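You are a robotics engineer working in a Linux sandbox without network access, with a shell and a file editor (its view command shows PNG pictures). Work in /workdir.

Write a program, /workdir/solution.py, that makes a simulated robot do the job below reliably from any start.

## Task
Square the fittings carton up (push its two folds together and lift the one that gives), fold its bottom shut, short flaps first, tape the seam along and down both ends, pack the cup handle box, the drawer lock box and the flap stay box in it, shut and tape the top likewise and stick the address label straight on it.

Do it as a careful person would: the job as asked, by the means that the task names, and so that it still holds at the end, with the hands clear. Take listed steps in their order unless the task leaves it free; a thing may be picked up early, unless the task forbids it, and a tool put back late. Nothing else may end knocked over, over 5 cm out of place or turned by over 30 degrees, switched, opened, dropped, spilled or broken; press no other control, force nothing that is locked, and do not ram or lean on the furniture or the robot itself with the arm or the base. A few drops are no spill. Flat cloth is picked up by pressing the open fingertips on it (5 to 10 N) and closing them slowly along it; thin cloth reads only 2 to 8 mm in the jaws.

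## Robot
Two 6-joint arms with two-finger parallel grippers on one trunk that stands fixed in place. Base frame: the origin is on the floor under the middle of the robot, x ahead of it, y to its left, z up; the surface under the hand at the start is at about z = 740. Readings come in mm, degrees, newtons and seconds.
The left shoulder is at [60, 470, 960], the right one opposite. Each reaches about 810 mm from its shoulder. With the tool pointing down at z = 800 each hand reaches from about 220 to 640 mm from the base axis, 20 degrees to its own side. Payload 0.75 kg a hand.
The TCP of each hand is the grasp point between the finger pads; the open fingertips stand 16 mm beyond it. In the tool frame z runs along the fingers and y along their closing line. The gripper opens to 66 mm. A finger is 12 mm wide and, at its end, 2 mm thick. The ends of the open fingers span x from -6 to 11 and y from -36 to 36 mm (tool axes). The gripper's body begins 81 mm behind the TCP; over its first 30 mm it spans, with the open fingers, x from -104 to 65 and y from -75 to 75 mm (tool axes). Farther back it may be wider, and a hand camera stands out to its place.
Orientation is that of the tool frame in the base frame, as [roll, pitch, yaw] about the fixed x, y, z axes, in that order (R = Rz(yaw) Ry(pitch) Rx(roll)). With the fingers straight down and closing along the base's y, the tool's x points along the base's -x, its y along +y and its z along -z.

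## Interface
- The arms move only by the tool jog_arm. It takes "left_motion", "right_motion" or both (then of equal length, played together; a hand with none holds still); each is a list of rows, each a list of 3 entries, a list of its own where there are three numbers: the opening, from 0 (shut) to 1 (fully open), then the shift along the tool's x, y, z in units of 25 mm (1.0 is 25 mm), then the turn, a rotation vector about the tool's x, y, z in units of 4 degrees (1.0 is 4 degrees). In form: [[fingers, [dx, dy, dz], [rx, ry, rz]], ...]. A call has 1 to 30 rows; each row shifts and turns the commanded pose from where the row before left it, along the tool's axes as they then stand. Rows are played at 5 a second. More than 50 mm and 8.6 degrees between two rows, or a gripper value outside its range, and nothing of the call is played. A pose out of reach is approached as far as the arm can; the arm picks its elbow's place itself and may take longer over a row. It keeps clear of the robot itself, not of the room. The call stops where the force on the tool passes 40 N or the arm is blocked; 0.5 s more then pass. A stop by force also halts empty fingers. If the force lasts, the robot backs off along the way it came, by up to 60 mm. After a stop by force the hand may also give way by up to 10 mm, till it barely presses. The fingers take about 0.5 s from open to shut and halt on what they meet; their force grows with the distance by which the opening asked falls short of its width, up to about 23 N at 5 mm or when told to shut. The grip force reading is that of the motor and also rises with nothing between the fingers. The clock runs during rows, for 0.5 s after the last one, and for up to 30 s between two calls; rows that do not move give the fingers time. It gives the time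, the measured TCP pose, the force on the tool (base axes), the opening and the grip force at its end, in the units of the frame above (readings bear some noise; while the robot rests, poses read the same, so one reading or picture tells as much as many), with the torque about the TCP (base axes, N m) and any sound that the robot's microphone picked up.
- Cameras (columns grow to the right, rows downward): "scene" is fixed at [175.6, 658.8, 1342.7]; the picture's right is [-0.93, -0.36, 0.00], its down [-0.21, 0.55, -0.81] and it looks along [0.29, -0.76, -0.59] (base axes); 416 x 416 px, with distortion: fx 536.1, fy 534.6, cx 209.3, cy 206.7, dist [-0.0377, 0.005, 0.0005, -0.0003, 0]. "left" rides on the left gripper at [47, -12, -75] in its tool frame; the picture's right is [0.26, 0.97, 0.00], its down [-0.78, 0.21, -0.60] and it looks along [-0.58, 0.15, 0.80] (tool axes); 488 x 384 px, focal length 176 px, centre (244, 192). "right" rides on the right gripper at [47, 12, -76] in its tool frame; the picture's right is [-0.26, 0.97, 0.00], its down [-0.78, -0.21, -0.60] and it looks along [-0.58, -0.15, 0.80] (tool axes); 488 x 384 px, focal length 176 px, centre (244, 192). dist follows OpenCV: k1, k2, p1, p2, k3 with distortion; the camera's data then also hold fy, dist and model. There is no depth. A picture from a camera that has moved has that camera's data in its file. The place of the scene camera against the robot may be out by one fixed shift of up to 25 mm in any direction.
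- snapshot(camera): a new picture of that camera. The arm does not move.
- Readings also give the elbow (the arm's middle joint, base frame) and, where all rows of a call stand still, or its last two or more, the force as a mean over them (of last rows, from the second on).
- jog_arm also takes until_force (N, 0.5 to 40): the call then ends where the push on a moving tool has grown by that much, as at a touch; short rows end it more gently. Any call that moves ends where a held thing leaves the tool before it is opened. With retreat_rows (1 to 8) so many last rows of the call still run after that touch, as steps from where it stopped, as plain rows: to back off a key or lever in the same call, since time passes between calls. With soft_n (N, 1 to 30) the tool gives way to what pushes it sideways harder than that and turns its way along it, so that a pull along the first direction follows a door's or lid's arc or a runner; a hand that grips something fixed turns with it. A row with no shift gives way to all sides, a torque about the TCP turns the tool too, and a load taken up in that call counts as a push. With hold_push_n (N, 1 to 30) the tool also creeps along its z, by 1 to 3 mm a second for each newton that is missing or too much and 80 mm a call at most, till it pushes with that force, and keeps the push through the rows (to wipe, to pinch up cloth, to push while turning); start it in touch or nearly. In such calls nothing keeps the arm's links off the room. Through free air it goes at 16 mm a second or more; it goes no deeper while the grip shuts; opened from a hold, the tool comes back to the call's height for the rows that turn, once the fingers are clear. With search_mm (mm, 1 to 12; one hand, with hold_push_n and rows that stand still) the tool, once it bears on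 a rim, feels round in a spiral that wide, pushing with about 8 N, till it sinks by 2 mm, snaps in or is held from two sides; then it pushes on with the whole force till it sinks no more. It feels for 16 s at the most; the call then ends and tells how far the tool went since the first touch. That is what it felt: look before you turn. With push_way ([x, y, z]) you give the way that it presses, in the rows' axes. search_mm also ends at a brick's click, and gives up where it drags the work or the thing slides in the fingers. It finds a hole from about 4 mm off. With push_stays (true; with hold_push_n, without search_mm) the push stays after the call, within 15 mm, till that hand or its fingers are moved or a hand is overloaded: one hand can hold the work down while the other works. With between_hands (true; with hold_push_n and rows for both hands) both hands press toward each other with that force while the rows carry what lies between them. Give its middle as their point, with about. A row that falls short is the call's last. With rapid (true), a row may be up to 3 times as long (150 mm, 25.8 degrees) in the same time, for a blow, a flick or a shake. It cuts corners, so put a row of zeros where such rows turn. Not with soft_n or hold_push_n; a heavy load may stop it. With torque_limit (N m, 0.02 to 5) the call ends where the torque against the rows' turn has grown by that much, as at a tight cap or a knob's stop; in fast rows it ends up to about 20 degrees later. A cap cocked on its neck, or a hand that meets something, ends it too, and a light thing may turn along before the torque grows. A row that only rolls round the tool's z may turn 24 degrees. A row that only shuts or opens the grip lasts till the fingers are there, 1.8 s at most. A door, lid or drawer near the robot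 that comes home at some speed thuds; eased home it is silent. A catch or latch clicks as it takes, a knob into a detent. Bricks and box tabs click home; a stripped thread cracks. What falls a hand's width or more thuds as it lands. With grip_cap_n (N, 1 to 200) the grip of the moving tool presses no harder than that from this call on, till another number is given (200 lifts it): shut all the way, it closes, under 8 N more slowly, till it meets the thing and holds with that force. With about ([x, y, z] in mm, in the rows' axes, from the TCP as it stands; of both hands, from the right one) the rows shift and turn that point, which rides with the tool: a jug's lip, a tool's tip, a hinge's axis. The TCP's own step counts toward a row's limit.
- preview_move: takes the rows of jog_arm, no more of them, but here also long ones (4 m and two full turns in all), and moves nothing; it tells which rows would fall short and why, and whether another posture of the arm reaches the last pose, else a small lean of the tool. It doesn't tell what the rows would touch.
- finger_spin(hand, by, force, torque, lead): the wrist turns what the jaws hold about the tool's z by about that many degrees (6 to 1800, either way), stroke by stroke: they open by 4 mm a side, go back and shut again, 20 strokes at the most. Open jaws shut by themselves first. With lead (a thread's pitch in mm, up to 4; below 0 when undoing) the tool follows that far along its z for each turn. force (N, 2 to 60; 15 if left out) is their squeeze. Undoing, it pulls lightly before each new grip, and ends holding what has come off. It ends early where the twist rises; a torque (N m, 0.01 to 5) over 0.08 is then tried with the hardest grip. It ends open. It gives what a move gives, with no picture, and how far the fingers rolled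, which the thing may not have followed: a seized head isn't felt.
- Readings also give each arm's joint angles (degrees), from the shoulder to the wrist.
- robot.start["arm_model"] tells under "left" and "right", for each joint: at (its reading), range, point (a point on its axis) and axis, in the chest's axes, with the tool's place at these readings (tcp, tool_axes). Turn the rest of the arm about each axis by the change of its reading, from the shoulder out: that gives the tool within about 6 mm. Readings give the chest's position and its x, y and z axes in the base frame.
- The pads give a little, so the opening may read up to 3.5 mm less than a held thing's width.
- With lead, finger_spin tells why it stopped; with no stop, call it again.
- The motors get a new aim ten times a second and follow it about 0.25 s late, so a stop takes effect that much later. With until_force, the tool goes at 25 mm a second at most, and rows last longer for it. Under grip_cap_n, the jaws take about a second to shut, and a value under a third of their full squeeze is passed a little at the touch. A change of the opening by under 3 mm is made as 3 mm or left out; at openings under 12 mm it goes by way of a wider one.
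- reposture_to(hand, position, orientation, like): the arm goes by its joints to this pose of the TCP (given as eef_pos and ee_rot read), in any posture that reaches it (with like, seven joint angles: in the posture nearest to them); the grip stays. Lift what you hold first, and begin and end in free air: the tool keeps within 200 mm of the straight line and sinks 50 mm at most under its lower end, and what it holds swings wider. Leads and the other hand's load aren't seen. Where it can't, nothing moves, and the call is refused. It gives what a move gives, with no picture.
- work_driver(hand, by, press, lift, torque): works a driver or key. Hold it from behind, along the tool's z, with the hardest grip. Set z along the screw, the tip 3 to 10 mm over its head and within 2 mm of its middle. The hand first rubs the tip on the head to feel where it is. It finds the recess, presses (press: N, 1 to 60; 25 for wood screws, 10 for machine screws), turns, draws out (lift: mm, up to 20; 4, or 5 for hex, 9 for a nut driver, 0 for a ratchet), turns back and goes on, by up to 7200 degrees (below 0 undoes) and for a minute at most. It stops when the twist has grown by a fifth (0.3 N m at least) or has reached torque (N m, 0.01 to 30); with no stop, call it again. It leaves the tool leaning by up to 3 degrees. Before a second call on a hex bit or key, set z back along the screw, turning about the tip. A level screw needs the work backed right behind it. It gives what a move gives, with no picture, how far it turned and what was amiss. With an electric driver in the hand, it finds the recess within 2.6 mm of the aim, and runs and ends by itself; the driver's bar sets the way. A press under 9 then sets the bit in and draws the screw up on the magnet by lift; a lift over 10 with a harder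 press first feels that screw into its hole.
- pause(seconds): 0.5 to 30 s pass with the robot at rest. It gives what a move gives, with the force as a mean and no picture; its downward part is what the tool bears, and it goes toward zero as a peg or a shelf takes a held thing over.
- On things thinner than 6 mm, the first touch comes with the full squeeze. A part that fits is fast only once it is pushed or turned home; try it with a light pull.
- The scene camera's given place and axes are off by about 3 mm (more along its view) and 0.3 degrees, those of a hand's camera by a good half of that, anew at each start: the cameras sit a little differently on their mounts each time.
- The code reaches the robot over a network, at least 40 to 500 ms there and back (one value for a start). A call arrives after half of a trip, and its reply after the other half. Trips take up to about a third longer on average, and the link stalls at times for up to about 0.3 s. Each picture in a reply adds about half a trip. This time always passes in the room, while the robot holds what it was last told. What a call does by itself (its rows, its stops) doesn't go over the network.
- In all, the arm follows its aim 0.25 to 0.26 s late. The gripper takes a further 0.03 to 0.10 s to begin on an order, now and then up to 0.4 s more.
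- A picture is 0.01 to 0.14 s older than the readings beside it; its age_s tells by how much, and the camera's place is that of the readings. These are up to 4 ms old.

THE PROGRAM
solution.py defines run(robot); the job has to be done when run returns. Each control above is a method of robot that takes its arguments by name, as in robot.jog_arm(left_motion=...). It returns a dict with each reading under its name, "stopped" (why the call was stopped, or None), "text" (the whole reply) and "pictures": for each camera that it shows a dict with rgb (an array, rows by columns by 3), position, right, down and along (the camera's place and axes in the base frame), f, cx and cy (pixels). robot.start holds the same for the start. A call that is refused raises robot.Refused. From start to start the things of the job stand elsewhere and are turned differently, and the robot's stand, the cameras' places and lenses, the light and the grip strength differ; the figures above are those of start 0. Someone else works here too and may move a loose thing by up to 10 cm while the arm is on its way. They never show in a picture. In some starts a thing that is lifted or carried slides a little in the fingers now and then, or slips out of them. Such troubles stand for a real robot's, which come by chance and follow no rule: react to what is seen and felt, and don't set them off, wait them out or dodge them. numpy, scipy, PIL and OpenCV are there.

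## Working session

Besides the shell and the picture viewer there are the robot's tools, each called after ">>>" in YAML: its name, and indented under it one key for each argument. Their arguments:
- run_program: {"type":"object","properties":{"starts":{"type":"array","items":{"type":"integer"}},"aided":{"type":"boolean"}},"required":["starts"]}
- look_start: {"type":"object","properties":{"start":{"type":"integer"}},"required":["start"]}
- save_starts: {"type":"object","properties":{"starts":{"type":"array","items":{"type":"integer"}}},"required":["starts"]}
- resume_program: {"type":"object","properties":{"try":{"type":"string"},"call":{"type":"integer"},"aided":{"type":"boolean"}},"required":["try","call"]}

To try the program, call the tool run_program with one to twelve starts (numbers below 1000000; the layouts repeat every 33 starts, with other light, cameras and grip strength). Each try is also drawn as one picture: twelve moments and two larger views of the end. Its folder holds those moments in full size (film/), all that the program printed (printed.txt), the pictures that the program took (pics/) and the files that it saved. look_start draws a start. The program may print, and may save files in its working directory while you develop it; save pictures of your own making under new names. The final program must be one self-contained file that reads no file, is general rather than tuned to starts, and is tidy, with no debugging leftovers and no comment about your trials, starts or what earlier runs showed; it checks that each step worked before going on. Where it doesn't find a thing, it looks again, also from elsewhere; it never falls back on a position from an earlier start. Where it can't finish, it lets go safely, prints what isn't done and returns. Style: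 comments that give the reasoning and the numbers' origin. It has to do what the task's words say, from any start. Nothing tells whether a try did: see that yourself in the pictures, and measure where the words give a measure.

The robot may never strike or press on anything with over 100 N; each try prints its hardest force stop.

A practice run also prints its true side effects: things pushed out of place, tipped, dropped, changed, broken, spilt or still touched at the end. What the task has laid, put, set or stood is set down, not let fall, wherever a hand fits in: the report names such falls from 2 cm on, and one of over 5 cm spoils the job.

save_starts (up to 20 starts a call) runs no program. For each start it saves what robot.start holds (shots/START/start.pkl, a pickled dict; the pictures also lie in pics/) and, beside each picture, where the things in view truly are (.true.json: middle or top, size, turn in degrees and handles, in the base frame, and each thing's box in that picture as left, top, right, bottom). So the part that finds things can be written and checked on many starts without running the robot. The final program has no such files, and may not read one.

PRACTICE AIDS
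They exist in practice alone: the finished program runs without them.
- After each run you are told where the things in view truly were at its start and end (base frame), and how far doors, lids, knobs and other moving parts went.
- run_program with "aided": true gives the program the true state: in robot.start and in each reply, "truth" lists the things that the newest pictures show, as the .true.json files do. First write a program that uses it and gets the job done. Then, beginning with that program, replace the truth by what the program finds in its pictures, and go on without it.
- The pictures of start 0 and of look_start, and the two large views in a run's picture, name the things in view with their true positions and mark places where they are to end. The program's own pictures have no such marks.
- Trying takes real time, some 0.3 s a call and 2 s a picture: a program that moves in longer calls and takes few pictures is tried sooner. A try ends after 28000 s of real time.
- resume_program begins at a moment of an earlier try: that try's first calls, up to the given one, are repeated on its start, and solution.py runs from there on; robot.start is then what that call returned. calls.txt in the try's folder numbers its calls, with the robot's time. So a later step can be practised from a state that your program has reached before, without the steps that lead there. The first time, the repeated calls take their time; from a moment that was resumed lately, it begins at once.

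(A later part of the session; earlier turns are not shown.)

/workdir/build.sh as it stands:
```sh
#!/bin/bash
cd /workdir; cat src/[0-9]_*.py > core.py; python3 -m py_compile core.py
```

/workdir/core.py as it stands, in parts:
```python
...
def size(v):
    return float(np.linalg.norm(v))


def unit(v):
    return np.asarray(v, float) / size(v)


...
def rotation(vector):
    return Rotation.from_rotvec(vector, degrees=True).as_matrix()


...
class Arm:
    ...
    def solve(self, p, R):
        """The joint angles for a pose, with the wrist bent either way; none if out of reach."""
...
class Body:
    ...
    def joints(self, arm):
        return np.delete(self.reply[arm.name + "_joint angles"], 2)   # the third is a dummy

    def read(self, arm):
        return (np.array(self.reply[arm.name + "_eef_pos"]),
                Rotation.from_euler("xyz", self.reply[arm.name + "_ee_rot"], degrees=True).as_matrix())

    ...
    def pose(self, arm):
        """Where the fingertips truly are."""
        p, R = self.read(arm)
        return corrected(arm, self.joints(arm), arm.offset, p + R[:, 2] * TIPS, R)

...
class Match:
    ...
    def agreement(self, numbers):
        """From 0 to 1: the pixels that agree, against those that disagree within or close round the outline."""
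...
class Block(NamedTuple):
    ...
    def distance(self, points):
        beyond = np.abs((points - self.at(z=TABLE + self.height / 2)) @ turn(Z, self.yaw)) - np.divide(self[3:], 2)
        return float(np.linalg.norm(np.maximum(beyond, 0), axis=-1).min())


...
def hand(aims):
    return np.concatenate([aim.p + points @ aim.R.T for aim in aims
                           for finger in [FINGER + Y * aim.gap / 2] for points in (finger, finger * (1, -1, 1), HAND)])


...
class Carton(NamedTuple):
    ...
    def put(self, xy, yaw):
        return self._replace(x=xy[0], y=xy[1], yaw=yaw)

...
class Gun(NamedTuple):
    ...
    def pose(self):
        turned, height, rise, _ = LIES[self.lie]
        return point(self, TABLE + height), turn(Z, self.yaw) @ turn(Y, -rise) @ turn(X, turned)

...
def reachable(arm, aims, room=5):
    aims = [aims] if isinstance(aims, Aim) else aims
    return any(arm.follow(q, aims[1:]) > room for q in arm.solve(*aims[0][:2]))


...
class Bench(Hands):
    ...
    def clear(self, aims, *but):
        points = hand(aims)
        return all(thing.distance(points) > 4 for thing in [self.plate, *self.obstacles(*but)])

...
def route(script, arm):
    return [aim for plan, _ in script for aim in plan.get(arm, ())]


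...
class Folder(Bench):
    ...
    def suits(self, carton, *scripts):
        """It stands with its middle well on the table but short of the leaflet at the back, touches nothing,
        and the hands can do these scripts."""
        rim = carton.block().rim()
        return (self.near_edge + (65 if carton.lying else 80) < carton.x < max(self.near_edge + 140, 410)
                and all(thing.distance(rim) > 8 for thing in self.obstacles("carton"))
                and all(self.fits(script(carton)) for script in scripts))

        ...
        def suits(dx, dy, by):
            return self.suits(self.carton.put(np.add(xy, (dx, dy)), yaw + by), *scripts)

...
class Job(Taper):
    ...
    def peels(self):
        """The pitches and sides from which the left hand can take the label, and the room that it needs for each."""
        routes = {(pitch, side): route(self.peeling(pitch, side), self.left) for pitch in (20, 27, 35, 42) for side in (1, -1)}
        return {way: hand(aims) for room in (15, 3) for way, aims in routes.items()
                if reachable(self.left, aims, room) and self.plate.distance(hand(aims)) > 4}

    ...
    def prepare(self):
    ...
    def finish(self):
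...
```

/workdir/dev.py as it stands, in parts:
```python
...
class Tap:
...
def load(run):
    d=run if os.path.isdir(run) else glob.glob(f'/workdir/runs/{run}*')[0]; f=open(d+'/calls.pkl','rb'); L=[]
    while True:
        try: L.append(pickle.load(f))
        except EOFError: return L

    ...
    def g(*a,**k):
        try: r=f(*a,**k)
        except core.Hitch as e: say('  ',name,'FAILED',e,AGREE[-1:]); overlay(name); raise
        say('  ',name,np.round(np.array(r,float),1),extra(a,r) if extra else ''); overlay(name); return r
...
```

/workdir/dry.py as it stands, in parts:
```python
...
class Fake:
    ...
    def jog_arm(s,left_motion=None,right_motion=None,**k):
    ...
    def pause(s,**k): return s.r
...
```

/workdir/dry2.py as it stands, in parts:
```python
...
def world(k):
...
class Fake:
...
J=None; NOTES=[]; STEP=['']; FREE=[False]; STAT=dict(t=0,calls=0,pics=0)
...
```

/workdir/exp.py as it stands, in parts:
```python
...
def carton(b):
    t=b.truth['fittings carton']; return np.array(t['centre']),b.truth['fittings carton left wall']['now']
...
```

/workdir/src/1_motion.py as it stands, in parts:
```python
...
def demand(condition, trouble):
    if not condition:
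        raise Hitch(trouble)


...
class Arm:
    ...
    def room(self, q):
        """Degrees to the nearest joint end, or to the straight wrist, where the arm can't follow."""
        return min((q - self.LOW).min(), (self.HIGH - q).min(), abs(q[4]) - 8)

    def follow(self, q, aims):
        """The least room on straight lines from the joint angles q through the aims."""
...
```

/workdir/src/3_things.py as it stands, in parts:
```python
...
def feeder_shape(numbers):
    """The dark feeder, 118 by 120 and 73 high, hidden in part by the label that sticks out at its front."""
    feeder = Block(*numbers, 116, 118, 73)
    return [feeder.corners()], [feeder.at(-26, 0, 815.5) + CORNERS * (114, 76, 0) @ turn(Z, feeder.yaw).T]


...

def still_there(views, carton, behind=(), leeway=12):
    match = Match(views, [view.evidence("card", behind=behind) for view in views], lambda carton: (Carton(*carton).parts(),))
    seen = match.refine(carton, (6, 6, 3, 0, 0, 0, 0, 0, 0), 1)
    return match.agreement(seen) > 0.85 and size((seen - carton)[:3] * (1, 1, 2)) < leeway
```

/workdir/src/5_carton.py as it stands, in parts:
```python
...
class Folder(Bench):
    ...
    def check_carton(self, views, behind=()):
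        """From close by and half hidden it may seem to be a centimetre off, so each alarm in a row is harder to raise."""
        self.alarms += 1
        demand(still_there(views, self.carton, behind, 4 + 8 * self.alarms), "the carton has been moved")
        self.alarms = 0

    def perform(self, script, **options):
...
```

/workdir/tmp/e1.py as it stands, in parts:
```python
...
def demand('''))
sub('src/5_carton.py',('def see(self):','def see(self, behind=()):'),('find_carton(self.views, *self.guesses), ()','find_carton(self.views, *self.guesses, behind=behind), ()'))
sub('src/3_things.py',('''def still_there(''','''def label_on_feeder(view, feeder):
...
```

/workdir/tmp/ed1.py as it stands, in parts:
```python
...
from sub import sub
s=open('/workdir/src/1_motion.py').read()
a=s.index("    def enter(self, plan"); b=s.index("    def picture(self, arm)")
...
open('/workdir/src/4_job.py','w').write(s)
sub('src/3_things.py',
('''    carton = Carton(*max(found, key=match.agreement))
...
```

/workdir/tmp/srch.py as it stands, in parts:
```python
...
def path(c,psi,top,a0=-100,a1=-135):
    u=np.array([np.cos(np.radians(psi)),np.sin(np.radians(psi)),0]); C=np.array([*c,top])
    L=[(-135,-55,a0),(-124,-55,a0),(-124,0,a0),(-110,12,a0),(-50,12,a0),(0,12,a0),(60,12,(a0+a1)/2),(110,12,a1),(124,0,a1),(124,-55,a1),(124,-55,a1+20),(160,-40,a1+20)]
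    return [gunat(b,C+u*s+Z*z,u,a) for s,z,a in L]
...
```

```bash
cd /workdir; cat > tmp/t30.py <<'E'
import sys,glob,re; sys.path.insert(0,'/workdir')
import dev,numpy as np,pickle,core
from core import *
for run,a,b in (('103_start170',328,334),('101_start171',452,462),('101_start172',590,598),('101_start171',555,560),('102_start170',333,339)):
    L=dev.load(run); job=pickle.load(open(sorted(glob.glob(f'runs/{run}/cp/*.pkl'))[0],'rb')); print(run)
    for n,name,k,r in L:
        if a<=n<=b and name=='jog_arm' and 'right_motion' in k:
            job.body.reply=r; p,R=job.body.pose(job.right); T={t['name']:t for t in r.get('truth') or []}; g=T.get('red tape gun')
            s=''
            if g:
                h=(np.array(g['handles'][0])-p)@R; c=(np.array(g['centre'])-p)@R; d=unit(c-h); s=f"handle in tool {h.round()} dir {np.degrees(np.arctan2(d[0],d[2])):.0f} world {g['centre']} tilt {g.get('tilt')}"
            print(' ',n,len(k['right_motion']),p.round(),'o',r['right_opening'],'g',r['right_gripper_force'],'F',r['right_wrist_force'],s,r.get('heard',''),(r['stopped'] or '')[:20])
E
python3 tmp/t30.py | cut -c1-210
```

```text
103_start170
  328 5 [ 156.   44. 1008.] o 23.4 g 21.9 F [-4.2, 2.8, -2.0] handle in tool [ -9.  -8. -39.] dir 35 world [191.0, -3.0, 990.0] tilt 90 rip 
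  329 17 [ 224.  -15. 1067.] o 23.4 g 22.2 F [-3.4, 8.7, -2.8] handle in tool [-12.  -7. -40.] dir 36 world [244.0, -48.0, 1023.0] tilt 90 snap 
  330 21 [ 511. -244. 1165.] o 22.6 g 21.7 F [-4.2, -2.6, -7.4] handle in tool [-15.  -8. -36.] dir 32 world [522.0, -256.0, 1109.0] tilt 94  
  333 28 [ 414. -513.  994.] o 21.8 g 21.7 F [-3.2, -0.5, -5.2] handle in tool [  0.  12. -41.] dir 33 world [423.0, -487.0, 937.0] tilt 85  
  334 13 [ 458. -578.  982.] o 0.0 g 17.1 F [0.2, -0.2, -0.1] handle in tool [-67.  -6. 222.] dir 107 world [475.0, -614.0, 789.0] tilt 90  stopped in row 9 (ri
101_start171
  452 4 [162.  53. 959.] o 22.4 g 33.3 F [-4.8, 2.7, -2.9] handle in tool [-11.  -1. -44.] dir 42 world [191.0, 3.0, 942.0] tilt 90 rip 
  453 2 [162.  52. 959.] o 22.4 g 33.5 F [-4.7, 4.0, -3.5] handle in tool [-11.  -1. -44.] dir 42 world [191.0, 3.0, 941.0] tilt 90  
  454 5 [163.  52. 942.] o 22.4 g 32.9 F [-4.7, 3.0, -2.6] handle in tool [-11.  -2. -44.] dir 42 world [191.0, 3.0, 925.0] tilt 90 rip 
  455 17 [ 237.   -6. 1000.] o 22.8 g 33.0 F [-3.7, 5.7, -3.6] handle in tool [-12.  -2. -43.] dir 42 world [251.0, -42.0, 954.0] tilt 90 snap 
  456 21 [ 530. -237. 1097.] o 22.0 g 33.2 F [-3.2, -0.7, -5.4] handle in tool [-15.  -2. -38.] dir 41 world [534.0, -256.0, 1041.0] tilt 91  
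  459 28 [ 413. -518. 1004.] o 21.8 g 33.5 F [-2.0, -1.4, -4.5] handle in tool [ -8.   4. -42.] dir 40 world [416.0, -492.0, 948.0] tilt 85  
  460 13 [ 482. -614.  983.] o 0.0 g 26.0 F [-0.7, 0.8, 0.1] handle in tool [-209.  -87.  239.] dir 110 world [325.0, -595.0, 786.0] tilt 90  stopped in row 12 (r
101_start172
  590 17 [237.  -4. 997.] o 22.9 g 33.4 F [-4.2, 7.6, -4.4] handle in tool [-10.  -7. -39.] dir 41 world [257.0, -41.0, 950.0] tilt 90 snap 
  591 21 [ 527. -239. 1093.] o 22.1 g 32.7 F [-4.4, -1.0, -5.6] handle in tool [-10.  -6. -39.] dir 39 world [532.0, -261.0, 1035.0] tilt 93  
  594 28 [ 414. -521.  992.] o 21.8 g 32.9 F [-3.8, -0.2, -4.9] handle in tool [ -7.   3. -40.] dir 37 world [415.0, -496.0, 935.0] tilt 85  
  595 13 [ 464. -600.  976.] o 0.0 g 25.9 F [1.2, 0.6, 1.0] handle in tool [-87.  40. 223.] dir 109 world [467.0, -654.0, 789.0] tilt 90  stopped in row 10 (r
101_start171
  555 21 [ 533. -238. 1094.] o 22.0 g 33.3 F [-3.2, -1.6, -5.0] handle in tool [-15.  -2. -39.] dir 41 world [537.0, -257.0, 1039.0] tilt 92  
  558 28 [ 413. -521. 1005.] o 21.8 g 33.0 F [-2.4, -0.5, -4.2] handle in tool [ -9.   3. -43.] dir 40 world [415.0, -493.0, 950.0] tilt 83  
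  559 13 [ 489. -633.  976.] o 21.6 g 32.7 F [-3.3, 1.1, -5.4] handle in tool [ -2.  -1. -42.] dir 37 world [536.0, -601.0, 942.0] tilt 54  
  560 22 [ 448. -641.  752.] o 21.7 g 32.8 F [-3.6, 2.2, 4.5] handle in tool [-11.  -2. -35.] dir 45 world [501.0, -604.0, 769.0] tilt 0  
102_start170
  333 17 [ 241.  -20. 1071.] o 25.0 g 22.2 F [-4.6, 6.6, -3.2] handle in tool [-12.  -7. -42.] dir 48 world [245.0, -62.0, 1024.0] tilt 88 snap 
  334 21 [ 521. -246. 1162.] o 22.6 g 21.9 F [-3.3, -0.6, -6.4] handle in tool [-11.  -7. -38.] dir 40 world [523.0, -268.0, 1104.0] tilt 91  
  337 28 [ 415. -517. 1002.] o 21.8 g 22.1 F [-3.7, -1.5, -5.2] handle in tool [  5.  12. -45.] dir 40 world [430.0, -475.0, 947.0] tilt 79  
  338 13 [ 485. -623.  975.] o 21.8 g 21.4 F [-2.8, 1.6, -4.2] handle in tool [ 18.  -1. -35.] dir 37 world [553.0, -585.0, 938.0] tilt 51  
  339 22 [ 447. -628.  748.] o 21.8 g 21.8 F [-3.0, 0.9, 1.7] handle in tool [  8.  -2. -23.] dir 44 world [520.0, -584.0, 769.0] tilt 0  
```

```bash
cd /workdir; tail -3 runs/103_start170/calls.txt | cut -c1-100; grep -n "^33[2-5]" runs/103_start170/calls.txt | cut -c1-140; cat > solution.py <<'E'
import sys; sys.path.insert(0,'/workdir')
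import dev, numpy as np
def run(robot):
    k=[k for n,name,k,r in dev.load('103_start170') if n==334][0]['right_motion']
    def show(r):
        g=[t for t in r['truth'] if t['name']=='red tape gun']
        print(np.round(r['right_eef_pos']),r['right_opening'],r['stopped'],g and (g[0]['handles'],g[0]['centre'],g[0]['tilt']))
    show(robot.jog_arm(right_motion=k))
E
```

```text
390 738.9 s jog_arm
391 739.0 s snapshot
392 739.2 s snapshot
332:332 618.1 s snapshot
333:333 624.4 s jog_arm
334:334 627.2 s jog_arm
335:335 628.7 s jog_arm
```

>>> resume_program:
  try: "103_start170"
  call: 333
  aided: true

```text
start 170: the program ran to its end; ended at 627 s after 1 calls; force stops 0; side effects: carton gun is still touched; picture: runs/104_start170/film.png
truly, at the start (base frame, mm): fittings carton middle [405.0, -193.0, 742.0], turned -90.0 degrees; cup handle box middle [394.0, 197.0, 761.0], turned 21.0 degrees; fittings carton inside top [360.0, -193.0, 818.0], turned -90.0 degrees; drawer lock box middle [341.0, -8.0, 760.0], turned 105.0 degrees; flap stay box middle [228.0, 40.0, 757.0], turned -82.0 degrees; address label middle [450.0, 22.0, 815.0], turned -95.0 degrees; label feeder middle [476.0, 20.0, 777.0], turned -95.0 degrees; fittings carton left bottom flap middle [320.0, -157.0, 748.0], turned to 0.0 degrees (shut 90.0, open 0.0); fittings carton left wall middle [405.0, -158.0, 748.0], turned to 2.0 degrees (shut 90.0, open 0.0); fittings carton front bottom flap middle [316.0, -192.0, 742.0], turned to 0.0 degrees (shut 90.0, open 0.0); fittings carton back bottom flap middle [315.0, -342.0, 751.0], turned to 0.0 degrees (shut 90.0, open 0.0); fittings carton back wall middle [404.0, -343.0, 751.0], turned to 178.0 degrees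 (shut 90.0, open 0.0); fittings carton left top flap middle [490.0, -158.0, 748.0], turned to 0.0 degrees (shut 90.0, open 0.0); fittings carton front top flap middle [494.0, -193.0, 742.0], turned to 0.0 degrees (shut 90.0, open 0.0); fittings carton back top flap middle [493.0, -343.0, 751.0], turned to 0.0 degrees (shut 90.0, open 0.0); leaflet middle [689.0, -205.0, 873.0], turned -91.0 degrees
truly, at the end (base frame, mm): fittings carton middle [304.0, -184.0, 866.0], turned -38.0 degrees; cup handle box middle [263.0, 231.0, 761.0], turned 91.0 degrees; fittings carton inside top [351.0, -123.0, 911.0], turned -38.0 degrees; drawer lock box middle [429.0, 218.0, 760.0], turned 90.0 degrees; flap stay box middle [348.0, 232.0, 762.0], turned -90.0 degrees; address label middle [450.0, 22.0, 815.0], turned -95.0 degrees; red tape gun middle [543.0, -586.0, 935.0], turned 16.0 degrees; fittings carton back bottom flap middle [380.0, -97.0, 917.0], turned to 90.1 degrees (shut 90.0, open 0.0); fittings carton left bottom flap middle [295.0, -82.0, 913.0], turned to 90.4 degrees (shut 90.0, open 0.0); fittings carton back wall middle [403.0, -67.0, 866.0], turned to 92.6 degrees (shut 90.0, open 0.0); fittings carton front bottom flap middle [328.0, -154.0, 917.0], turned to 90.3 degrees (shut 90.0, open 0.0); fittings carton left wall middle [265.0, -57.0, 866.0], turned to 87.4 degrees (shut 90.0, open 0.0); fittings carton right bottom flap middle [413.0, -169.0, 913.0], turned to 89.9 degrees (shut 90.0, open 0.0); fittings carton right wall middle [442.0, -194.0, 866.0], turned to 87.4 degrees (shut 90.0, open 0.0); fittings carton back top flap middle [403.0, -67.0, 778.0], turned to 0.7 degrees (shut 90.0, open 0.0); label feeder middle [476.0, 20.0, 777.0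], turned -95.0 degrees
truly, parts that move: fittings carton left bottom flap turns from 90 (shut) to 0 (open) degrees: 0 at the start, 0 to 161.4 on the way, 90.4 at the end; fittings carton left wall turns from 90 (shut) to 0 (open) degrees: 2 at the start, 2 to 90.9 on the way, 87.4 at the end; fittings carton front bottom flap turns from 90 (shut) to 0 (open) degrees: 0 at the start, -1.7 to 90.3 on the way, 90.3 at the end; fittings carton back bottom flap turns from 90 (shut) to 0 (open) degrees: 0 at the start, -1.5 to 90.3 on the way, 90.1 at the end; fittings carton back wall turns from 90 (shut) to 0 (open) degrees: 178 at the start, 89.1 to 178 on the way, 92.6 at the end; fittings carton left top flap turns from 90 (shut) to 0 (open) degrees: 0 at the start, 0 to 0 on the way, 0 at the end; fittings carton front top flap turns from 90 (shut) to 0 (open) degrees: 0 at the start, 0 to 0 on the way, 0 at the end; fittings carton back top flap turns from 90 (shut) to 0 (open) degrees: 0 at the start, 0 to 5.4 on the way, 0.7 at the end
[ 501. -620.  988.] 21.8 None ([[495.0, -617.0, 1011.0]], [542.0, -586.0, 935.0], 55)
```

```bash
cd /workdir; cat > solution.py <<'E'
import sys; sys.path.insert(0,'/workdir')
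import dev, numpy as np
from scipy.spatial.transform import Rotation as Ro
def run(robot):
    k=[k for n,name,k,r in dev.load('103_start170') if n==334][0]['right_motion']
    back=[[0.0,(-(Ro.from_rotvec(np.multiply(r,4),degrees=True).inv().apply(d))).tolist(),(-np.array(r)).tolist()] for g,d,r in k[::-1]]
    def show(r,tag):
        g=[t for t in r['truth'] if t['name']=='red tape gun']
        R=Ro.from_euler('xyz',r['right_ee_rot'],degrees=True).as_matrix(); s=''
        if g:
            h=(g[0]['handles'][0]-np.array(r['right_eef_pos']))@R; c=(g[0]['centre']-np.array(r['right_eef_pos']))@R; d=c-h; s=f"{h.round()} {np.degrees(np.arctan2(d[0],d[2])):.0f}"
        print(tag,r['right_opening'],(r['stopped'] or '')[:18],s); return r['stopped']
    for i in range(8):
        if show(robot.jog_arm(right_motion=k),'in'): return
        if show(robot.pause(seconds=5),'  wait'): return
        if show(robot.jog_arm(right_motion=back),'  back'): return
E
```

```text
(no output)
```

>>> resume_program:
  try: "103_start170"
  call: 333
  aided: true

```text
start 170: the program ran to its end; ended at 639 s after 4 calls; force stops 0; side effects: none; picture: runs/105_start170/film.png
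truly, at the start (base frame, mm): fittings carton middle [405.0, -193.0, 742.0], turned -90.0 degrees; cup handle box middle [394.0, 197.0, 761.0], turned 21.0 degrees; fittings carton inside top [360.0, -193.0, 818.0], turned -90.0 degrees; drawer lock box middle [341.0, -8.0, 760.0], turned 105.0 degrees; flap stay box middle [228.0, 40.0, 757.0], turned -82.0 degrees; address label middle [450.0, 22.0, 815.0], turned -95.0 degrees; label feeder middle [476.0, 20.0, 777.0], turned -95.0 degrees; fittings carton left bottom flap middle [320.0, -157.0, 748.0], turned to 0.0 degrees (shut 90.0, open 0.0); fittings carton left wall middle [405.0, -158.0, 748.0], turned to 2.0 degrees (shut 90.0, open 0.0); fittings carton front bottom flap middle [316.0, -192.0, 742.0], turned to 0.0 degrees (shut 90.0, open 0.0); fittings carton back bottom flap middle [315.0, -342.0, 751.0], turned to 0.0 degrees (shut 90.0, open 0.0); fittings carton back wall middle [404.0, -343.0, 751.0], turned to 178.0 degrees (shut 90.0, open 0.0); fittings carton left top flap middle [490.0, -158.0, 748.0], turned to 0.0 degrees (shut 90.0, open 0.0); fittings carton front top flap middle [494.0, -193.0, 742.0], turned to 0.0 degrees (shut 90.0, open 0.0); fittings carton back top flap middle [493.0, -343.0, 751.0], turned to 0.0 degrees (shut 90.0, open 0.0); leaflet middle [689.0, -205.0, 873.0], turned -91.0 degrees
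truly, at the end (base frame, mm): fittings carton middle [304.0, -184.0, 866.0], turned -38.0 degrees; cup handle box middle [263.0, 231.0, 761.0], turned 91.0 degrees; fittings carton inside top [351.0, -123.0, 911.0], turned -38.0 degrees; drawer lock box middle [429.0, 218.0, 760.0], turned 90.0 degrees; flap stay box middle [348.0, 232.0, 762.0], turned -90.0 degrees; address label middle [450.0, 22.0, 815.0], turned -95.0 degrees; fittings carton back bottom flap middle [380.0, -97.0, 917.0], turned to 90.1 degrees (shut 90.0, open 0.0); fittings carton left bottom flap middle [295.0, -82.0, 913.0], turned to 90.4 degrees (shut 90.0, open 0.0); fittings carton back wall middle [403.0, -67.0, 866.0], turned to 92.6 degrees (shut 90.0, open 0.0); fittings carton front bottom flap middle [328.0, -154.0, 917.0], turned to 90.3 degrees (shut 90.0, open 0.0); red tape gun middle [435.0, -627.0, 789.0], turned 34.0 degrees; fittings carton left wall middle [265.0, -57.0, 866.0], turned to 87.4 degrees (shut 90.0, open 0.0); fittings carton right bottom flap middle [413.0, -169.0, 913.0], turned to 89.9 degrees (shut 90.0, open 0.0); fittings carton right wall middle [442.0, -194.0, 866.0], turned to 87.4 degrees (shut 90.0, open 0.0); fittings carton back top flap middle [403.0, -67.0, 778.0], turned to 0.7 degrees (shut 90.0, open 0.0); label feeder middle [476.0, 20.0, 777.0], turned -95.0 degrees
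truly, parts that move: fittings carton left bottom flap turns from 90 (shut) to 0 (open) degrees: 0 at the start, 0 to 90.4 on the way, 90.4 at the end; fittings carton left wall turns from 90 (shut) to 0 (open) degrees: 2 at the start, 2 to 87.4 on the way, 87.4 at the end; fittings carton front bottom flap turns from 90 (shut) to 0 (open) degrees: 0 at the start, 0 to 90.3 on the way, 90.3 at the end; fittings carton back bottom flap turns from 90 (shut) to 0 (open) degrees: 0 at the start, 0 to 90.1 on the way, 90.1 at the end; fittings carton back wall turns from 90 (shut) to 0 (open) degrees: 178 at the start, 92.6 to 178 on the way, 92.6 at the end; fittings carton left top flap turns from 90 (shut) to 0 (open) degrees: 0 at the start, 0 to 0 on the way, 0 at the end; fittings carton front top flap turns from 90 (shut) to 0 (open) degrees: 0 at the start, 0 to 0 on the way, 0 at the end; fittings carton back top flap turns from 90 (shut) to 0 (open) degrees: 0 at the start, 0 to 0.7 on the way, 0.7 at the end
in 21.8  [ -3.  -2. -23.] 31
  wait 21.8  [ -3.  -2. -24.] 30
  back 21.8  [ -9.  -0. -21.] 33
in 0.0 stopped in row 10  [-151.  -11.  232.] 103
```

```bash
cd /workdir; cat > tmp/t31.py <<'E'
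import sys,glob,re; sys.path.insert(0,'/workdir')
import dev,numpy as np,pickle,core
from core import *
np.set_printoptions(precision=0,suppress=True)
for run,cp,n0 in (('103_start170',283,334),('101_start171',407,460),('101_start172',541,595),('101_start171',467,559)):
    L=dev.load(run); job=pickle.load(open(f'runs/{run}/cp/{cp}.pkl','rb')); print(run); arm=job.right
    r=[r for n,name,k,r in L if n==n0-1][0]; rows=[k for n,name,k,r in L if n==n0][0]['right_motion']
    job.body.reply=r; p,R=job.body.read(arm); q=job.body.joints(arm)
    for i,(g,d,w) in enumerate(rows):
        p=p+R@np.array(d)*25; R=R@rotation(np.array(w)*4); q1=min(arm.solve(p+R[:,2]*16,R),key=lambda x:size(x-q))
        if i%2==0 or size(q1-q)>15: print('  ',i+1,p,q1,'step',size(np.array(d)*25).__round__(),size(np.array(w)*4).__round__())
        q=q1
E
python3 tmp/t31.py
```

```text
103_start170
   1 [ 429. -499. 1007.] [ 11.   3. 102. -30.  79. 127.] step 3 6
   3 [ 429. -502. 1003.] [ 10.   5. 100. -29.  82. 137.] step 3 6
   5 [ 448. -527. 1000.] [  3.   7.  95. -23.  80. 139.] step 16 6
   7 [ 465. -554.  998.] [ -4.  10.  91. -17.  78. 140.] step 16 6
   9 [ 481. -580.  995.] [-10.  13.  87. -10.  77. 142.] step 15 6
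   11 [ 497. -606.  991.] [-16.  16.  82.  -4.  76. 145.] step 15 6
   13 [ 505. -619.  989.] [-18.  17.  80.  -0.  75. 146.] step 0 0
101_start171
   1 [ 422. -506. 1019.] [ 13.   5. 100. -36.  87. 128.] step 2 6
   3 [ 421. -509. 1015.] [ 12.   7.  97. -34.  90. 137.] step 3 6
   5 [ 440. -534. 1010.] [  5.  10.  92. -29.  89. 138.] step 16 6
   7 [ 457. -559. 1006.] [ -2.  13.  87. -22.  88. 140.] step 15 6
   9 [ 474. -584. 1001.] [ -8.  16.  81. -16.  87. 142.] step 15 6
   11 [ 490. -608.  996.] [-14.  20.  75.  -9.  87. 144.] step 15 6
   13 [ 498. -620.  993.] [-17.  22.  73.  -5.  87. 145.] step 0 0
101_start172
   1 [ 419. -513. 1004.] [ 10.   4. 102. -33.  83. 129.] step 2 6
   3 [ 418. -515. 1001.] [  9.   6. 100. -31.  86. 138.] step 2 6
   5 [ 436. -541.  997.] [  2.   8.  95. -25.  84. 139.] step 16 6
   7 [ 453. -567.  993.] [ -5.  11.  90. -19.  82. 140.] step 16 6
   9 [ 469. -593.  989.] [-11.  15.  85. -12.  81. 142.] step 15 6
   11 [ 485. -619.  984.] [-17.  18.  80.  -5.  81. 144.] step 15 6
   13 [ 493. -632.  982.] [-20.  20.  78.  -2.  81. 145.] step 0 0
101_start171
   1 [ 421. -510. 1020.] [ 12.   4. 100. -35.  86. 127.] step 3 6
   3 [ 419. -512. 1016.] [ 11.   6.  98. -33.  89. 136.] step 3 6
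   5 [ 438. -539. 1011.] [  4.   9.  93. -27.  87. 137.] step 16 6
   7 [ 456. -565. 1006.] [ -3.  12.  88. -21.  86. 139.] step 16 6
   9 [ 472. -591. 1001.] [-10.  15.  82. -15.  85. 141.] step 16 6
   11 [ 489. -617.  995.] [-16.  19.  77.  -8.  84. 143.] step 15 6
   13 [ 497. -630.  993.] [-18.  21.  74.  -4.  84. 145.] step 0 0
```

```bash
cd /workdir; cat > solution.py <<'E'
import sys; sys.path.insert(0,'/workdir')
import dev, numpy as np
from scipy.spatial.transform import Rotation as Ro
def inv(k): return [[0.0,(-(Ro.from_rotvec(np.multiply(r,4),degrees=True).inv().apply(d))).tolist(),(-np.array(r)).tolist()] for g,d,r in k[::-1]]
def run(robot):
    L=dev.load('103_start170'); k3,k4=([k for n,name,k,r in L if n==m][0]['right_motion'] for m in (333,334))
    out=[]
    def show(r,tag):
        g=[t for t in r['truth'] if t['name']=='red tape gun']
        R=Ro.from_euler('xyz',r['right_ee_rot'],degrees=True).as_matrix(); s=''
        if g:
            h=(g[0]['handles'][0]-np.array(r['right_eef_pos']))@R; c=(g[0]['centre']-np.array(r['right_eef_pos']))@R; d=c-h; s=f"{h[0]:.0f},{h[2]:.0f},{np.degrees(np.arctan2(d[0],d[2])):.0f}"
        out.append(f"{tag}{r['right_opening']} {(r['stopped'] or '')[:18]}{s}"); return r['stopped']
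    def go():
        for i in range(10):
            if show(robot.jog_arm(right_motion=inv(k3[-14:])),'a') or show(robot.jog_arm(right_motion=k3[-14:]),'b'): return
        for i in range(4):
            for row in k4[:-1]:
                if show(robot.jog_arm(right_motion=[row]),'c'): return
            if show(robot.jog_arm(right_motion=inv(k4)),'d'): return
    go(); print(' | '.join(out))
E
```

```text
(no output)
```

>>> resume_program:
  try: "103_start170"
  call: 333
  aided: true

```text
start 170: the program ran to its end; ended at 745 s after 72 calls; force stops 0; side effects: carton gun is still touched; picture: runs/106_start170/film.png
truly, at the start (base frame, mm): fittings carton middle [405.0, -193.0, 742.0], turned -90.0 degrees; cup handle box middle [394.0, 197.0, 761.0], turned 21.0 degrees; fittings carton inside top [360.0, -193.0, 818.0], turned -90.0 degrees; drawer lock box middle [341.0, -8.0, 760.0], turned 105.0 degrees; flap stay box middle [228.0, 40.0, 757.0], turned -82.0 degrees; address label middle [450.0, 22.0, 815.0], turned -95.0 degrees; label feeder middle [476.0, 20.0, 777.0], turned -95.0 degrees; fittings carton left bottom flap middle [320.0, -157.0, 748.0], turned to 0.0 degrees (shut 90.0, open 0.0); fittings carton left wall middle [405.0, -158.0, 748.0], turned to 2.0 degrees (shut 90.0, open 0.0); fittings carton front bottom flap middle [316.0, -192.0, 742.0], turned to 0.0 degrees (shut 90.0, open 0.0); fittings carton back bottom flap middle [315.0, -342.0, 751.0], turned to 0.0 degrees (shut 90.0, open 0.0); fittings carton back wall middle [404.0, -343.0, 751.0], turned to 178.0 degrees (shut 90.0, open 0.0); fittings carton left top flap middle [490.0, -158.0, 748.0], turned to 0.0 degrees (shut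 90.0, open 0.0); fittings carton front top flap middle [494.0, -193.0, 742.0], turned to 0.0 degrees (shut 90.0, open 0.0); fittings carton back top flap middle [493.0, -343.0, 751.0], turned to 0.0 degrees (shut 90.0, open 0.0); leaflet middle [689.0, -205.0, 873.0], turned -91.0 degrees
truly, at the end (base frame, mm): fittings carton middle [304.0, -184.0, 866.0], turned -38.0 degrees; cup handle box middle [263.0, 231.0, 761.0], turned 91.0 degrees; fittings carton inside top [351.0, -123.0, 911.0], turned -38.0 degrees; drawer lock box middle [429.0, 218.0, 760.0], turned 90.0 degrees; flap stay box middle [348.0, 232.0, 762.0], turned -90.0 degrees; address label middle [450.0, 22.0, 815.0], turned -95.0 degrees; fittings carton back bottom flap middle [380.0, -97.0, 917.0], turned to 90.1 degrees (shut 90.0, open 0.0); fittings carton left bottom flap middle [295.0, -82.0, 913.0], turned to 90.4 degrees (shut 90.0, open 0.0); red tape gun middle [469.0, -466.0, 865.0], turned 43.0 degrees; fittings carton back wall middle [403.0, -67.0, 866.0], turned to 92.6 degrees (shut 90.0, open 0.0); fittings carton front bottom flap middle [328.0, -154.0, 917.0], turned to 90.3 degrees (shut 90.0, open 0.0); fittings carton left wall middle [265.0, -57.0, 866.0], turned to 87.4 degrees (shut 90.0, open 0.0); fittings carton right bottom flap middle [413.0, -169.0, 913.0], turned to 89.9 degrees (shut 90.0, open 0.0); fittings carton right wall middle [442.0, -194.0, 866.0], turned to 87.4 degrees (shut 90.0, open 0.0); fittings carton back top flap middle [403.0, -67.0, 778.0], turned to 0.7 degrees (shut 90.0, open 0.0); label feeder middle [476.0, 20.0, 777.0], turned -95.0 degrees
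truly, parts that move: fittings carton left bottom flap turns from 90 (shut) to 0 (open) degrees: 0 at the start, 0 to 90.4 on the way, 90.4 at the end; fittings carton left wall turns from 90 (shut) to 0 (open) degrees: 2 at the start, 2 to 87.4 on the way, 87.4 at the end; fittings carton front bottom flap turns from 90 (shut) to 0 (open) degrees: 0 at the start, 0 to 90.3 on the way, 90.3 at the end; fittings carton back bottom flap turns from 90 (shut) to 0 (open) degrees: 0 at the start, 0 to 90.1 on the way, 90.1 at the end; fittings carton back wall turns from 90 (shut) to 0 (open) degrees: 178 at the start, 92.6 to 178 on the way, 92.6 at the end; fittings carton left top flap turns from 90 (shut) to 0 (open) degrees: 0 at the start, 0 to 0 on the way, 0 at the end; fittings carton front top flap turns from 90 (shut) to 0 (open) degrees: 0 at the start, 0 to 0 on the way, 0 at the end; fittings carton back top flap turns from 90 (shut) to 0 (open) degrees: 0 at the start, 0 to 0.7 on the way, 0.7 at the end
a21.8 -7,-18,37 | b22.0 37,48,57 | a22.6 41,51,56 | b21.8 39,46,60 | a21.8 43,50,58 | b21.8 38,46,59 | a21.8 44,49,60 | b21.8 39,46,61 | a21.8 43,50,59 | b21.8 39,46,61 | a21.8 43,50,59 | b21.8 39,46,61 | a21.8 43,51,59 | b21.8 39,46,61 | a21.8 44,49,60 | b21.8 39,46,61 | a21.8 43,50,59 | b21.8 39,46,61 | a21.8 44,51,59 | b21.8 40,46,61 | c21.8 39,46,61 | c21.8 39,47,61 | c21.8 39,45,60 | c21.8 39,47,59 | c21.8 38,49,55 | c21.8 36,51,53 | c21.8 36,51,50 | c21.8 34,53,46 | c21.8 32,55,45 | c21.8 32,56,42 | c21.8 31,56,41 | c21.8 29,58,39 | d23.9 35,52,51 | c23.8 35,52,53 | c23.2 36,49,54 | c22.3 36,49,56 | c22.0 38,49,55 | c21.8 38,50,54 | c21.8 36,50,52 | c21.8 35,52,50 | c21.8 34,52,48 | c21.8 33,54,46 | c21.8 33,55,43 | c21.8 31,57,41 | c21.8 31,57,40 | d23.8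 34,52,52 | c23.8 35,51,53 | c23.0 35,50,54 | c22.2 36,48,57 | c22.0 36,48,57 | c21.8 37,49,55 | c21.8 36,50,52 | c21.8 35,51,50 | c21.8 34,53,47 | c21.8 33,54,45 | c21.8 31,55,43 | c21.8 30,57,41 | c21.8 30,57,39 | d23.8 33,52,52 | c23.8 33,51,53 | c23.0 35,50,55 | c22.3 36,48,57 | c22.0 38,48,56 | c21.8 37,49,54 | c21.8 36,50,53 | c21.8 35,51,50 | c21.8 33,53,47 | c21.8 32,53,45 | c21.8 31,56,43 | c21.8 30,57,41 | c21.8 28,57,39 | d23.9 33,52,52
```

```bash
cd /workdir; sed -n 80,200p dry2.py; cat dryall.sh
```

```text
Hands.bear=bear
Body.pose=lambda s,a:(a.aim.p,a.aim.R) if a.aim else _pose(s,a)
_stock=Body.take_stock
Body.take_stock=lambda s,*a:None if s.left.aim else _stock(s)
_reck=Body.reckon
Body.reckon=lambda s,a:None if a.aim else _reck(s,a)
_demand=demand
def dem(c,t):
    if not any(x in t for x in('jaws','left the fingers')): _demand(c,t)
core.demand=dem
core.calibrate=lambda *a:300
core.find_table=lambda v:WORLD.edge
core.find_feeder=lambda *a,**k:WORLD.feeder
core.find_box=lambda v,c,f,near=None,**k:near or J.boxes.get(c) or WORLD.boxes[c]
core.find_gun=lambda v,c,near=None:near or WORLD.gun
core.find_flat_carton=lambda v:WORLD.carton
core.find_carton=lambda v,*e,**k:e[0]
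core.still_there=lambda *a:True
for extra in getattr(sys.modules.get('dryx') or __import__('dryx'),'PATCH'): extra(core,lambda:J)
def wrapstep(name):
    f=getattr(Job,name)
    def g(s,*a,**k):
        old=STEP[0]; STEP[0]=name
        if name in('park','take'): s.busy=a[0]
        if V: print('  ',name,*a,np.array(getattr(s,'carton',())),f"t{STAT['t']:.0f}")
        try: return f(s,*a,**k)
        finally: STEP[0]=old if name in('park','take','see') else name
    g.__name__=name; setattr(Job,name,g)
for n in 'prepare park take square roll true_up fold_short_flaps fold_long_flaps tape pack label put_gun_back'.split(): wrapstep(n)
_wd=Job.withdraw
LAST=[]
def wd(s): print('   last shove',*LAST); raise SystemExit
Job.withdraw=wd
if __name__=='__main__':
  for k in [int(a) for a in sys.argv[1:] if a!='-v'] or range(33):
    WORLD=world(k); NOTES.clear(); STEP[0]=''; STAT.update(t=0,calls=0,pics=0,rep=0); t0=time.time(); J=Job(Fake()); ok='ok'
    try: J.prepare(); J.finish()
    except SystemExit: ok='FAILED'
    except Exception: ok='CRASH'; traceback.print_exc()
    print(k,ok,{a:round(b) for a,b in STAT.items()},f'cpu {time.time()-t0:.0f}')
    for n in NOTES: print(n[1])
#!/bin/bash
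cd /workdir; ./build.sh; python3 dry2.py $(seq 0 2 32) > tmp/a.txt 2>&1 & python3 dry2.py $(seq 1 2 32) > tmp/b.txt 2>&1; wait
cat tmp/a.txt tmp/b.txt | grep -v "roll: left hits plate  @\[2[56]" | sed "s/{'t': \([0-9]*\).*'rep': \([0-9]*\)}/t\1/; s/  */ /g; s/ cpu.*//" | cut -c1-130 | awk '/ ok /{ok=ok" "$1; last=$1; next} /^ !!/{print "  ["last"]"$0; next} /FAILED|CRASH/{last=$1} {print} END{print "ok:"ok}'
```

```bash
cd /workdir; python3 - <<'E'
from tmp.sub import sub
sub('src/1_motion.py',("""        \"\"\"Degrees to the nearest joint end, or to the straight wrist, where the arm can't follow.\"\"\"
""","""        \"\"\"Degrees to the nearest joint end, or to the straight wrist, where the arm can't follow. The robot goes by its readings.\"\"\"
        q = q - self.offset
"""))
sub('src/3_things.py',("""def still_there(views, carton, behind=(), leeway=12):
""","""def still_there(views, carton, behind, alarms=0):
    \"\"\"From close by and half hidden it may seem to be a centimetre off, so each alarm in a row is harder to raise.\"\"\"
"""),("match.agreement(seen) > 0.85 and size((seen - carton)[:3] * (1, 1, 2)) < leeway","match.agreement(seen) > 0.85 - 0.08 * alarms and size((seen - carton)[:3] * (1, 1, 2)) < 12 + 8 * alarms"))
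sub('src/5_carton.py',("""        \"\"\"From close by and half hidden it may seem to be a centimetre off, so each alarm in a row is harder to raise.\"\"\"
        self.alarms += 1
        demand(still_there(views, self.carton, behind, 4 + 8 * self.alarms), "the carton has been moved")
        self.alarms = 0
""","""        there = still_there(views, self.carton, [*behind, *np.concatenate(feeder_shape(self.feeder[:3]))], self.alarms)
        self.alarms = 0 if there else self.alarms + 1
        demand(there, "the carton has been moved")
"""))
sub('dry2.py',("core.calibrate=lambda *a:300","""def cal(arms,views):
    if SEED>=10:
        for a in arms: a.offset=np.clip(WORLD.r.normal(0,1,6),-2,2)*[1,.3,.3,2.2,2,3]
    return 300
core.calibrate=cal"""))
E
grep -n "still_there" src/*; grep -n "still_there\|check_carton" dryx.py; SEED=10 timeout 570 ./dryall.sh | grep -v "right hits gun\|room @" | cut -c1-200 | tail -50
```

```text
src/3_things.py:306:def still_there(views, carton, behind, alarms=0):
src/5_carton.py:94:        there = still_there(views, self.carton, [*behind, *np.concatenate(feeder_shape(self.feeder[:3]))], self.alarms)
src/7_run.py:152:                if still_there(views, self.carton, [held]):
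pack: there is no room to work on the carton
 last shove
15 FAILED t715
label: there is no room to work on the carton
 last shove
31 FAILED t996
ok: 0 2 4 6 8 10 12 14 16 18 20 22 24 26 28 30 32 1 3 5 7 9 11 13 17 19 21 23 25 27 29
```

```bash
cd /workdir; cat > tmp/t32.py <<'E'
import sys,os; sys.path.insert(0,'/workdir')
import dry2, core, numpy as np
from core import *
from collections import Counter
k=int(sys.argv[1]); dry2.WORLD=dry2.world(k); J=dry2.J=Job(dry2.Fake())
_pf=Job.place_for
def pf(s,scripts,xy,yaw):
    try: return _pf(s,scripts,xy,yaw)
    except Hitch:
        if len(scripts)==1:
            print('edge',s.near_edge,s.left_edge,'feeder',np.array(s.feeder),'offs',s.left.offset.round(1).tolist(),s.right.offset.round(1).tolist(),{c:np.array(b[:3]) for c,b in s.boxes.items()})
            for by in (0,8,-8):
              print('yaw',yaw+by)
              for dx in range(-64,121,16):
                row=''
                for dy in range(-200,161,16):
                    c=s.carton.put(np.add(xy,(dx,dy)),yaw+by)
                    if not s.suits(c): row+='.'; continue
                    sc=scripts[0](c)
                    if not sc: row+='n'; continue
                    ch='#'
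                    for a in s.arms:
                        aims=route(sc,a)
                        if aims and not reachable(a,aims,4): ch=a.name[0] if not reachable(a,aims,0) else a.name[0].upper(); break
                        if aims and not s.clear(aims,'carton'): ch='p' if s.plate.distance(hand(aims))<=4 else 'c'
                    row+=ch
                if row.strip('.'): print(' ',xy[0]+dx,row,xy[1]-200,'..')
            if sys.argv[2:]: print(s.peels().keys())
        raise
Job.place_for=pf
try: J.prepare(); J.finish()
except SystemExit: pass
E
SEED=10 python3 tmp/t32.py 15 > tmp/a.txt & SEED=10 python3 tmp/t32.py 31 x > tmp/b.txt; wait; cat tmp/a.txt tmp/b.txt
```

```text
edge 225 275 feeder [468.  91.  -8. 118. 120.  75.] offs [-0.6, 0.5, -0.2, 2.3, -0.3, 2.0] [-0.6, 0.6, -0.5, 0.8, 0.6, -1.0] {'blue': array([350, 215, 270]), 'green': array([260, 230, 270])}
yaw 90.0
  321 lllllllll.............. -220 ..
  337 lllllllll.............. -220 ..
  353 lllllllll.............. -220 ..
  369 lllllllll.............. -220 ..
  385 lllllllll.............. -220 ..
  401 llllllll............... -220 ..
yaw 98.0
  321 llllllllll............. -220 ..
  337 lllllllll.............. -220 ..
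  353 llllllll............... -220 ..
  369 llllllll............... -220 ..
  385 llllllll............... -220 ..
  401 llllllll............... -220 ..
yaw 82.0
  321 llllllllll............. -220 ..
  337 llllllllll............. -220 ..
  353 lllllllll.............. -220 ..
  369 lllllllll.............. -220 ..
  385 lllllllll.............. -220 ..
  401 lllllllll.............. -220 ..
pack: there is no room to work on the carton
   last shove
edge 220 305 feeder [508.  60.  27. 118. 120.  75.] offs [-0.9, 0.3, 0.0, 1.2, 1.5, 0.1] [0.2, -0.6, -0.4, 2.7, 2.3, 1.3] {}
yaw 120.0
  308 nnnnnnnnnnnnnnnnnnnnnnn -350 ..
  324 nnnnnnnnnnnnnnnnnnnnnnn -350 ..
  340 nnnnnnnnnnnnnnnnnnnnnnn -350 ..
  356 nnnnnnnnnnnnnnnnnnnnn.. -350 ..
  372 nnnnnnnnnnnnnnnnnnn.... -350 ..
  388 nnnnnnnnnnnnnnnnnn..... -350 ..
  404 nnnnnnnnnnnnnnnn....... -350 ..
yaw 128.0
  308 nnnnnnnnnnnnnnnnnnnnnnn -350 ..
  324 nnnnnnnnnnnnnnnnnnnnnnn -350 ..
  340 nnnnnnnnnnnnnnnnnnnnnn. -350 ..
  356 nnnnnnnnnnnnnnnnnnnnn.. -350 ..
  372 nnnnnnnnnnnnnnnnnnnn... -350 ..
  388 nnnnnnnnnnnnnnnnnn..... -350 ..
  404 nnnnnnnnnnnnnnnnn...... -350 ..
yaw 112.0
  308 nnnnnnnnnnnnnnnnnnnnnnn -350 ..
  324 nnnnnnnnnnnnnnnnnnnnnnn -350 ..
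  340 nnnnnnnnnnnnnnnnnnnnnnn -350 ..
  356 nnnnnnnnnnnnnnnnnnnnn.. -350 ..
  372 nnnnnnnnnnnnnnnnnn..... -350 ..
  388 nnnnnnnnnnnnnnnn....... -350 ..
  404 nnnnnnnnnnnnnn......... -350 ..
dict_keys([(27, 1), (27, -1), (35, 1), (35, -1), (42, 1), (42, -1)])
label: there is no room to work on the carton
   last shove
```

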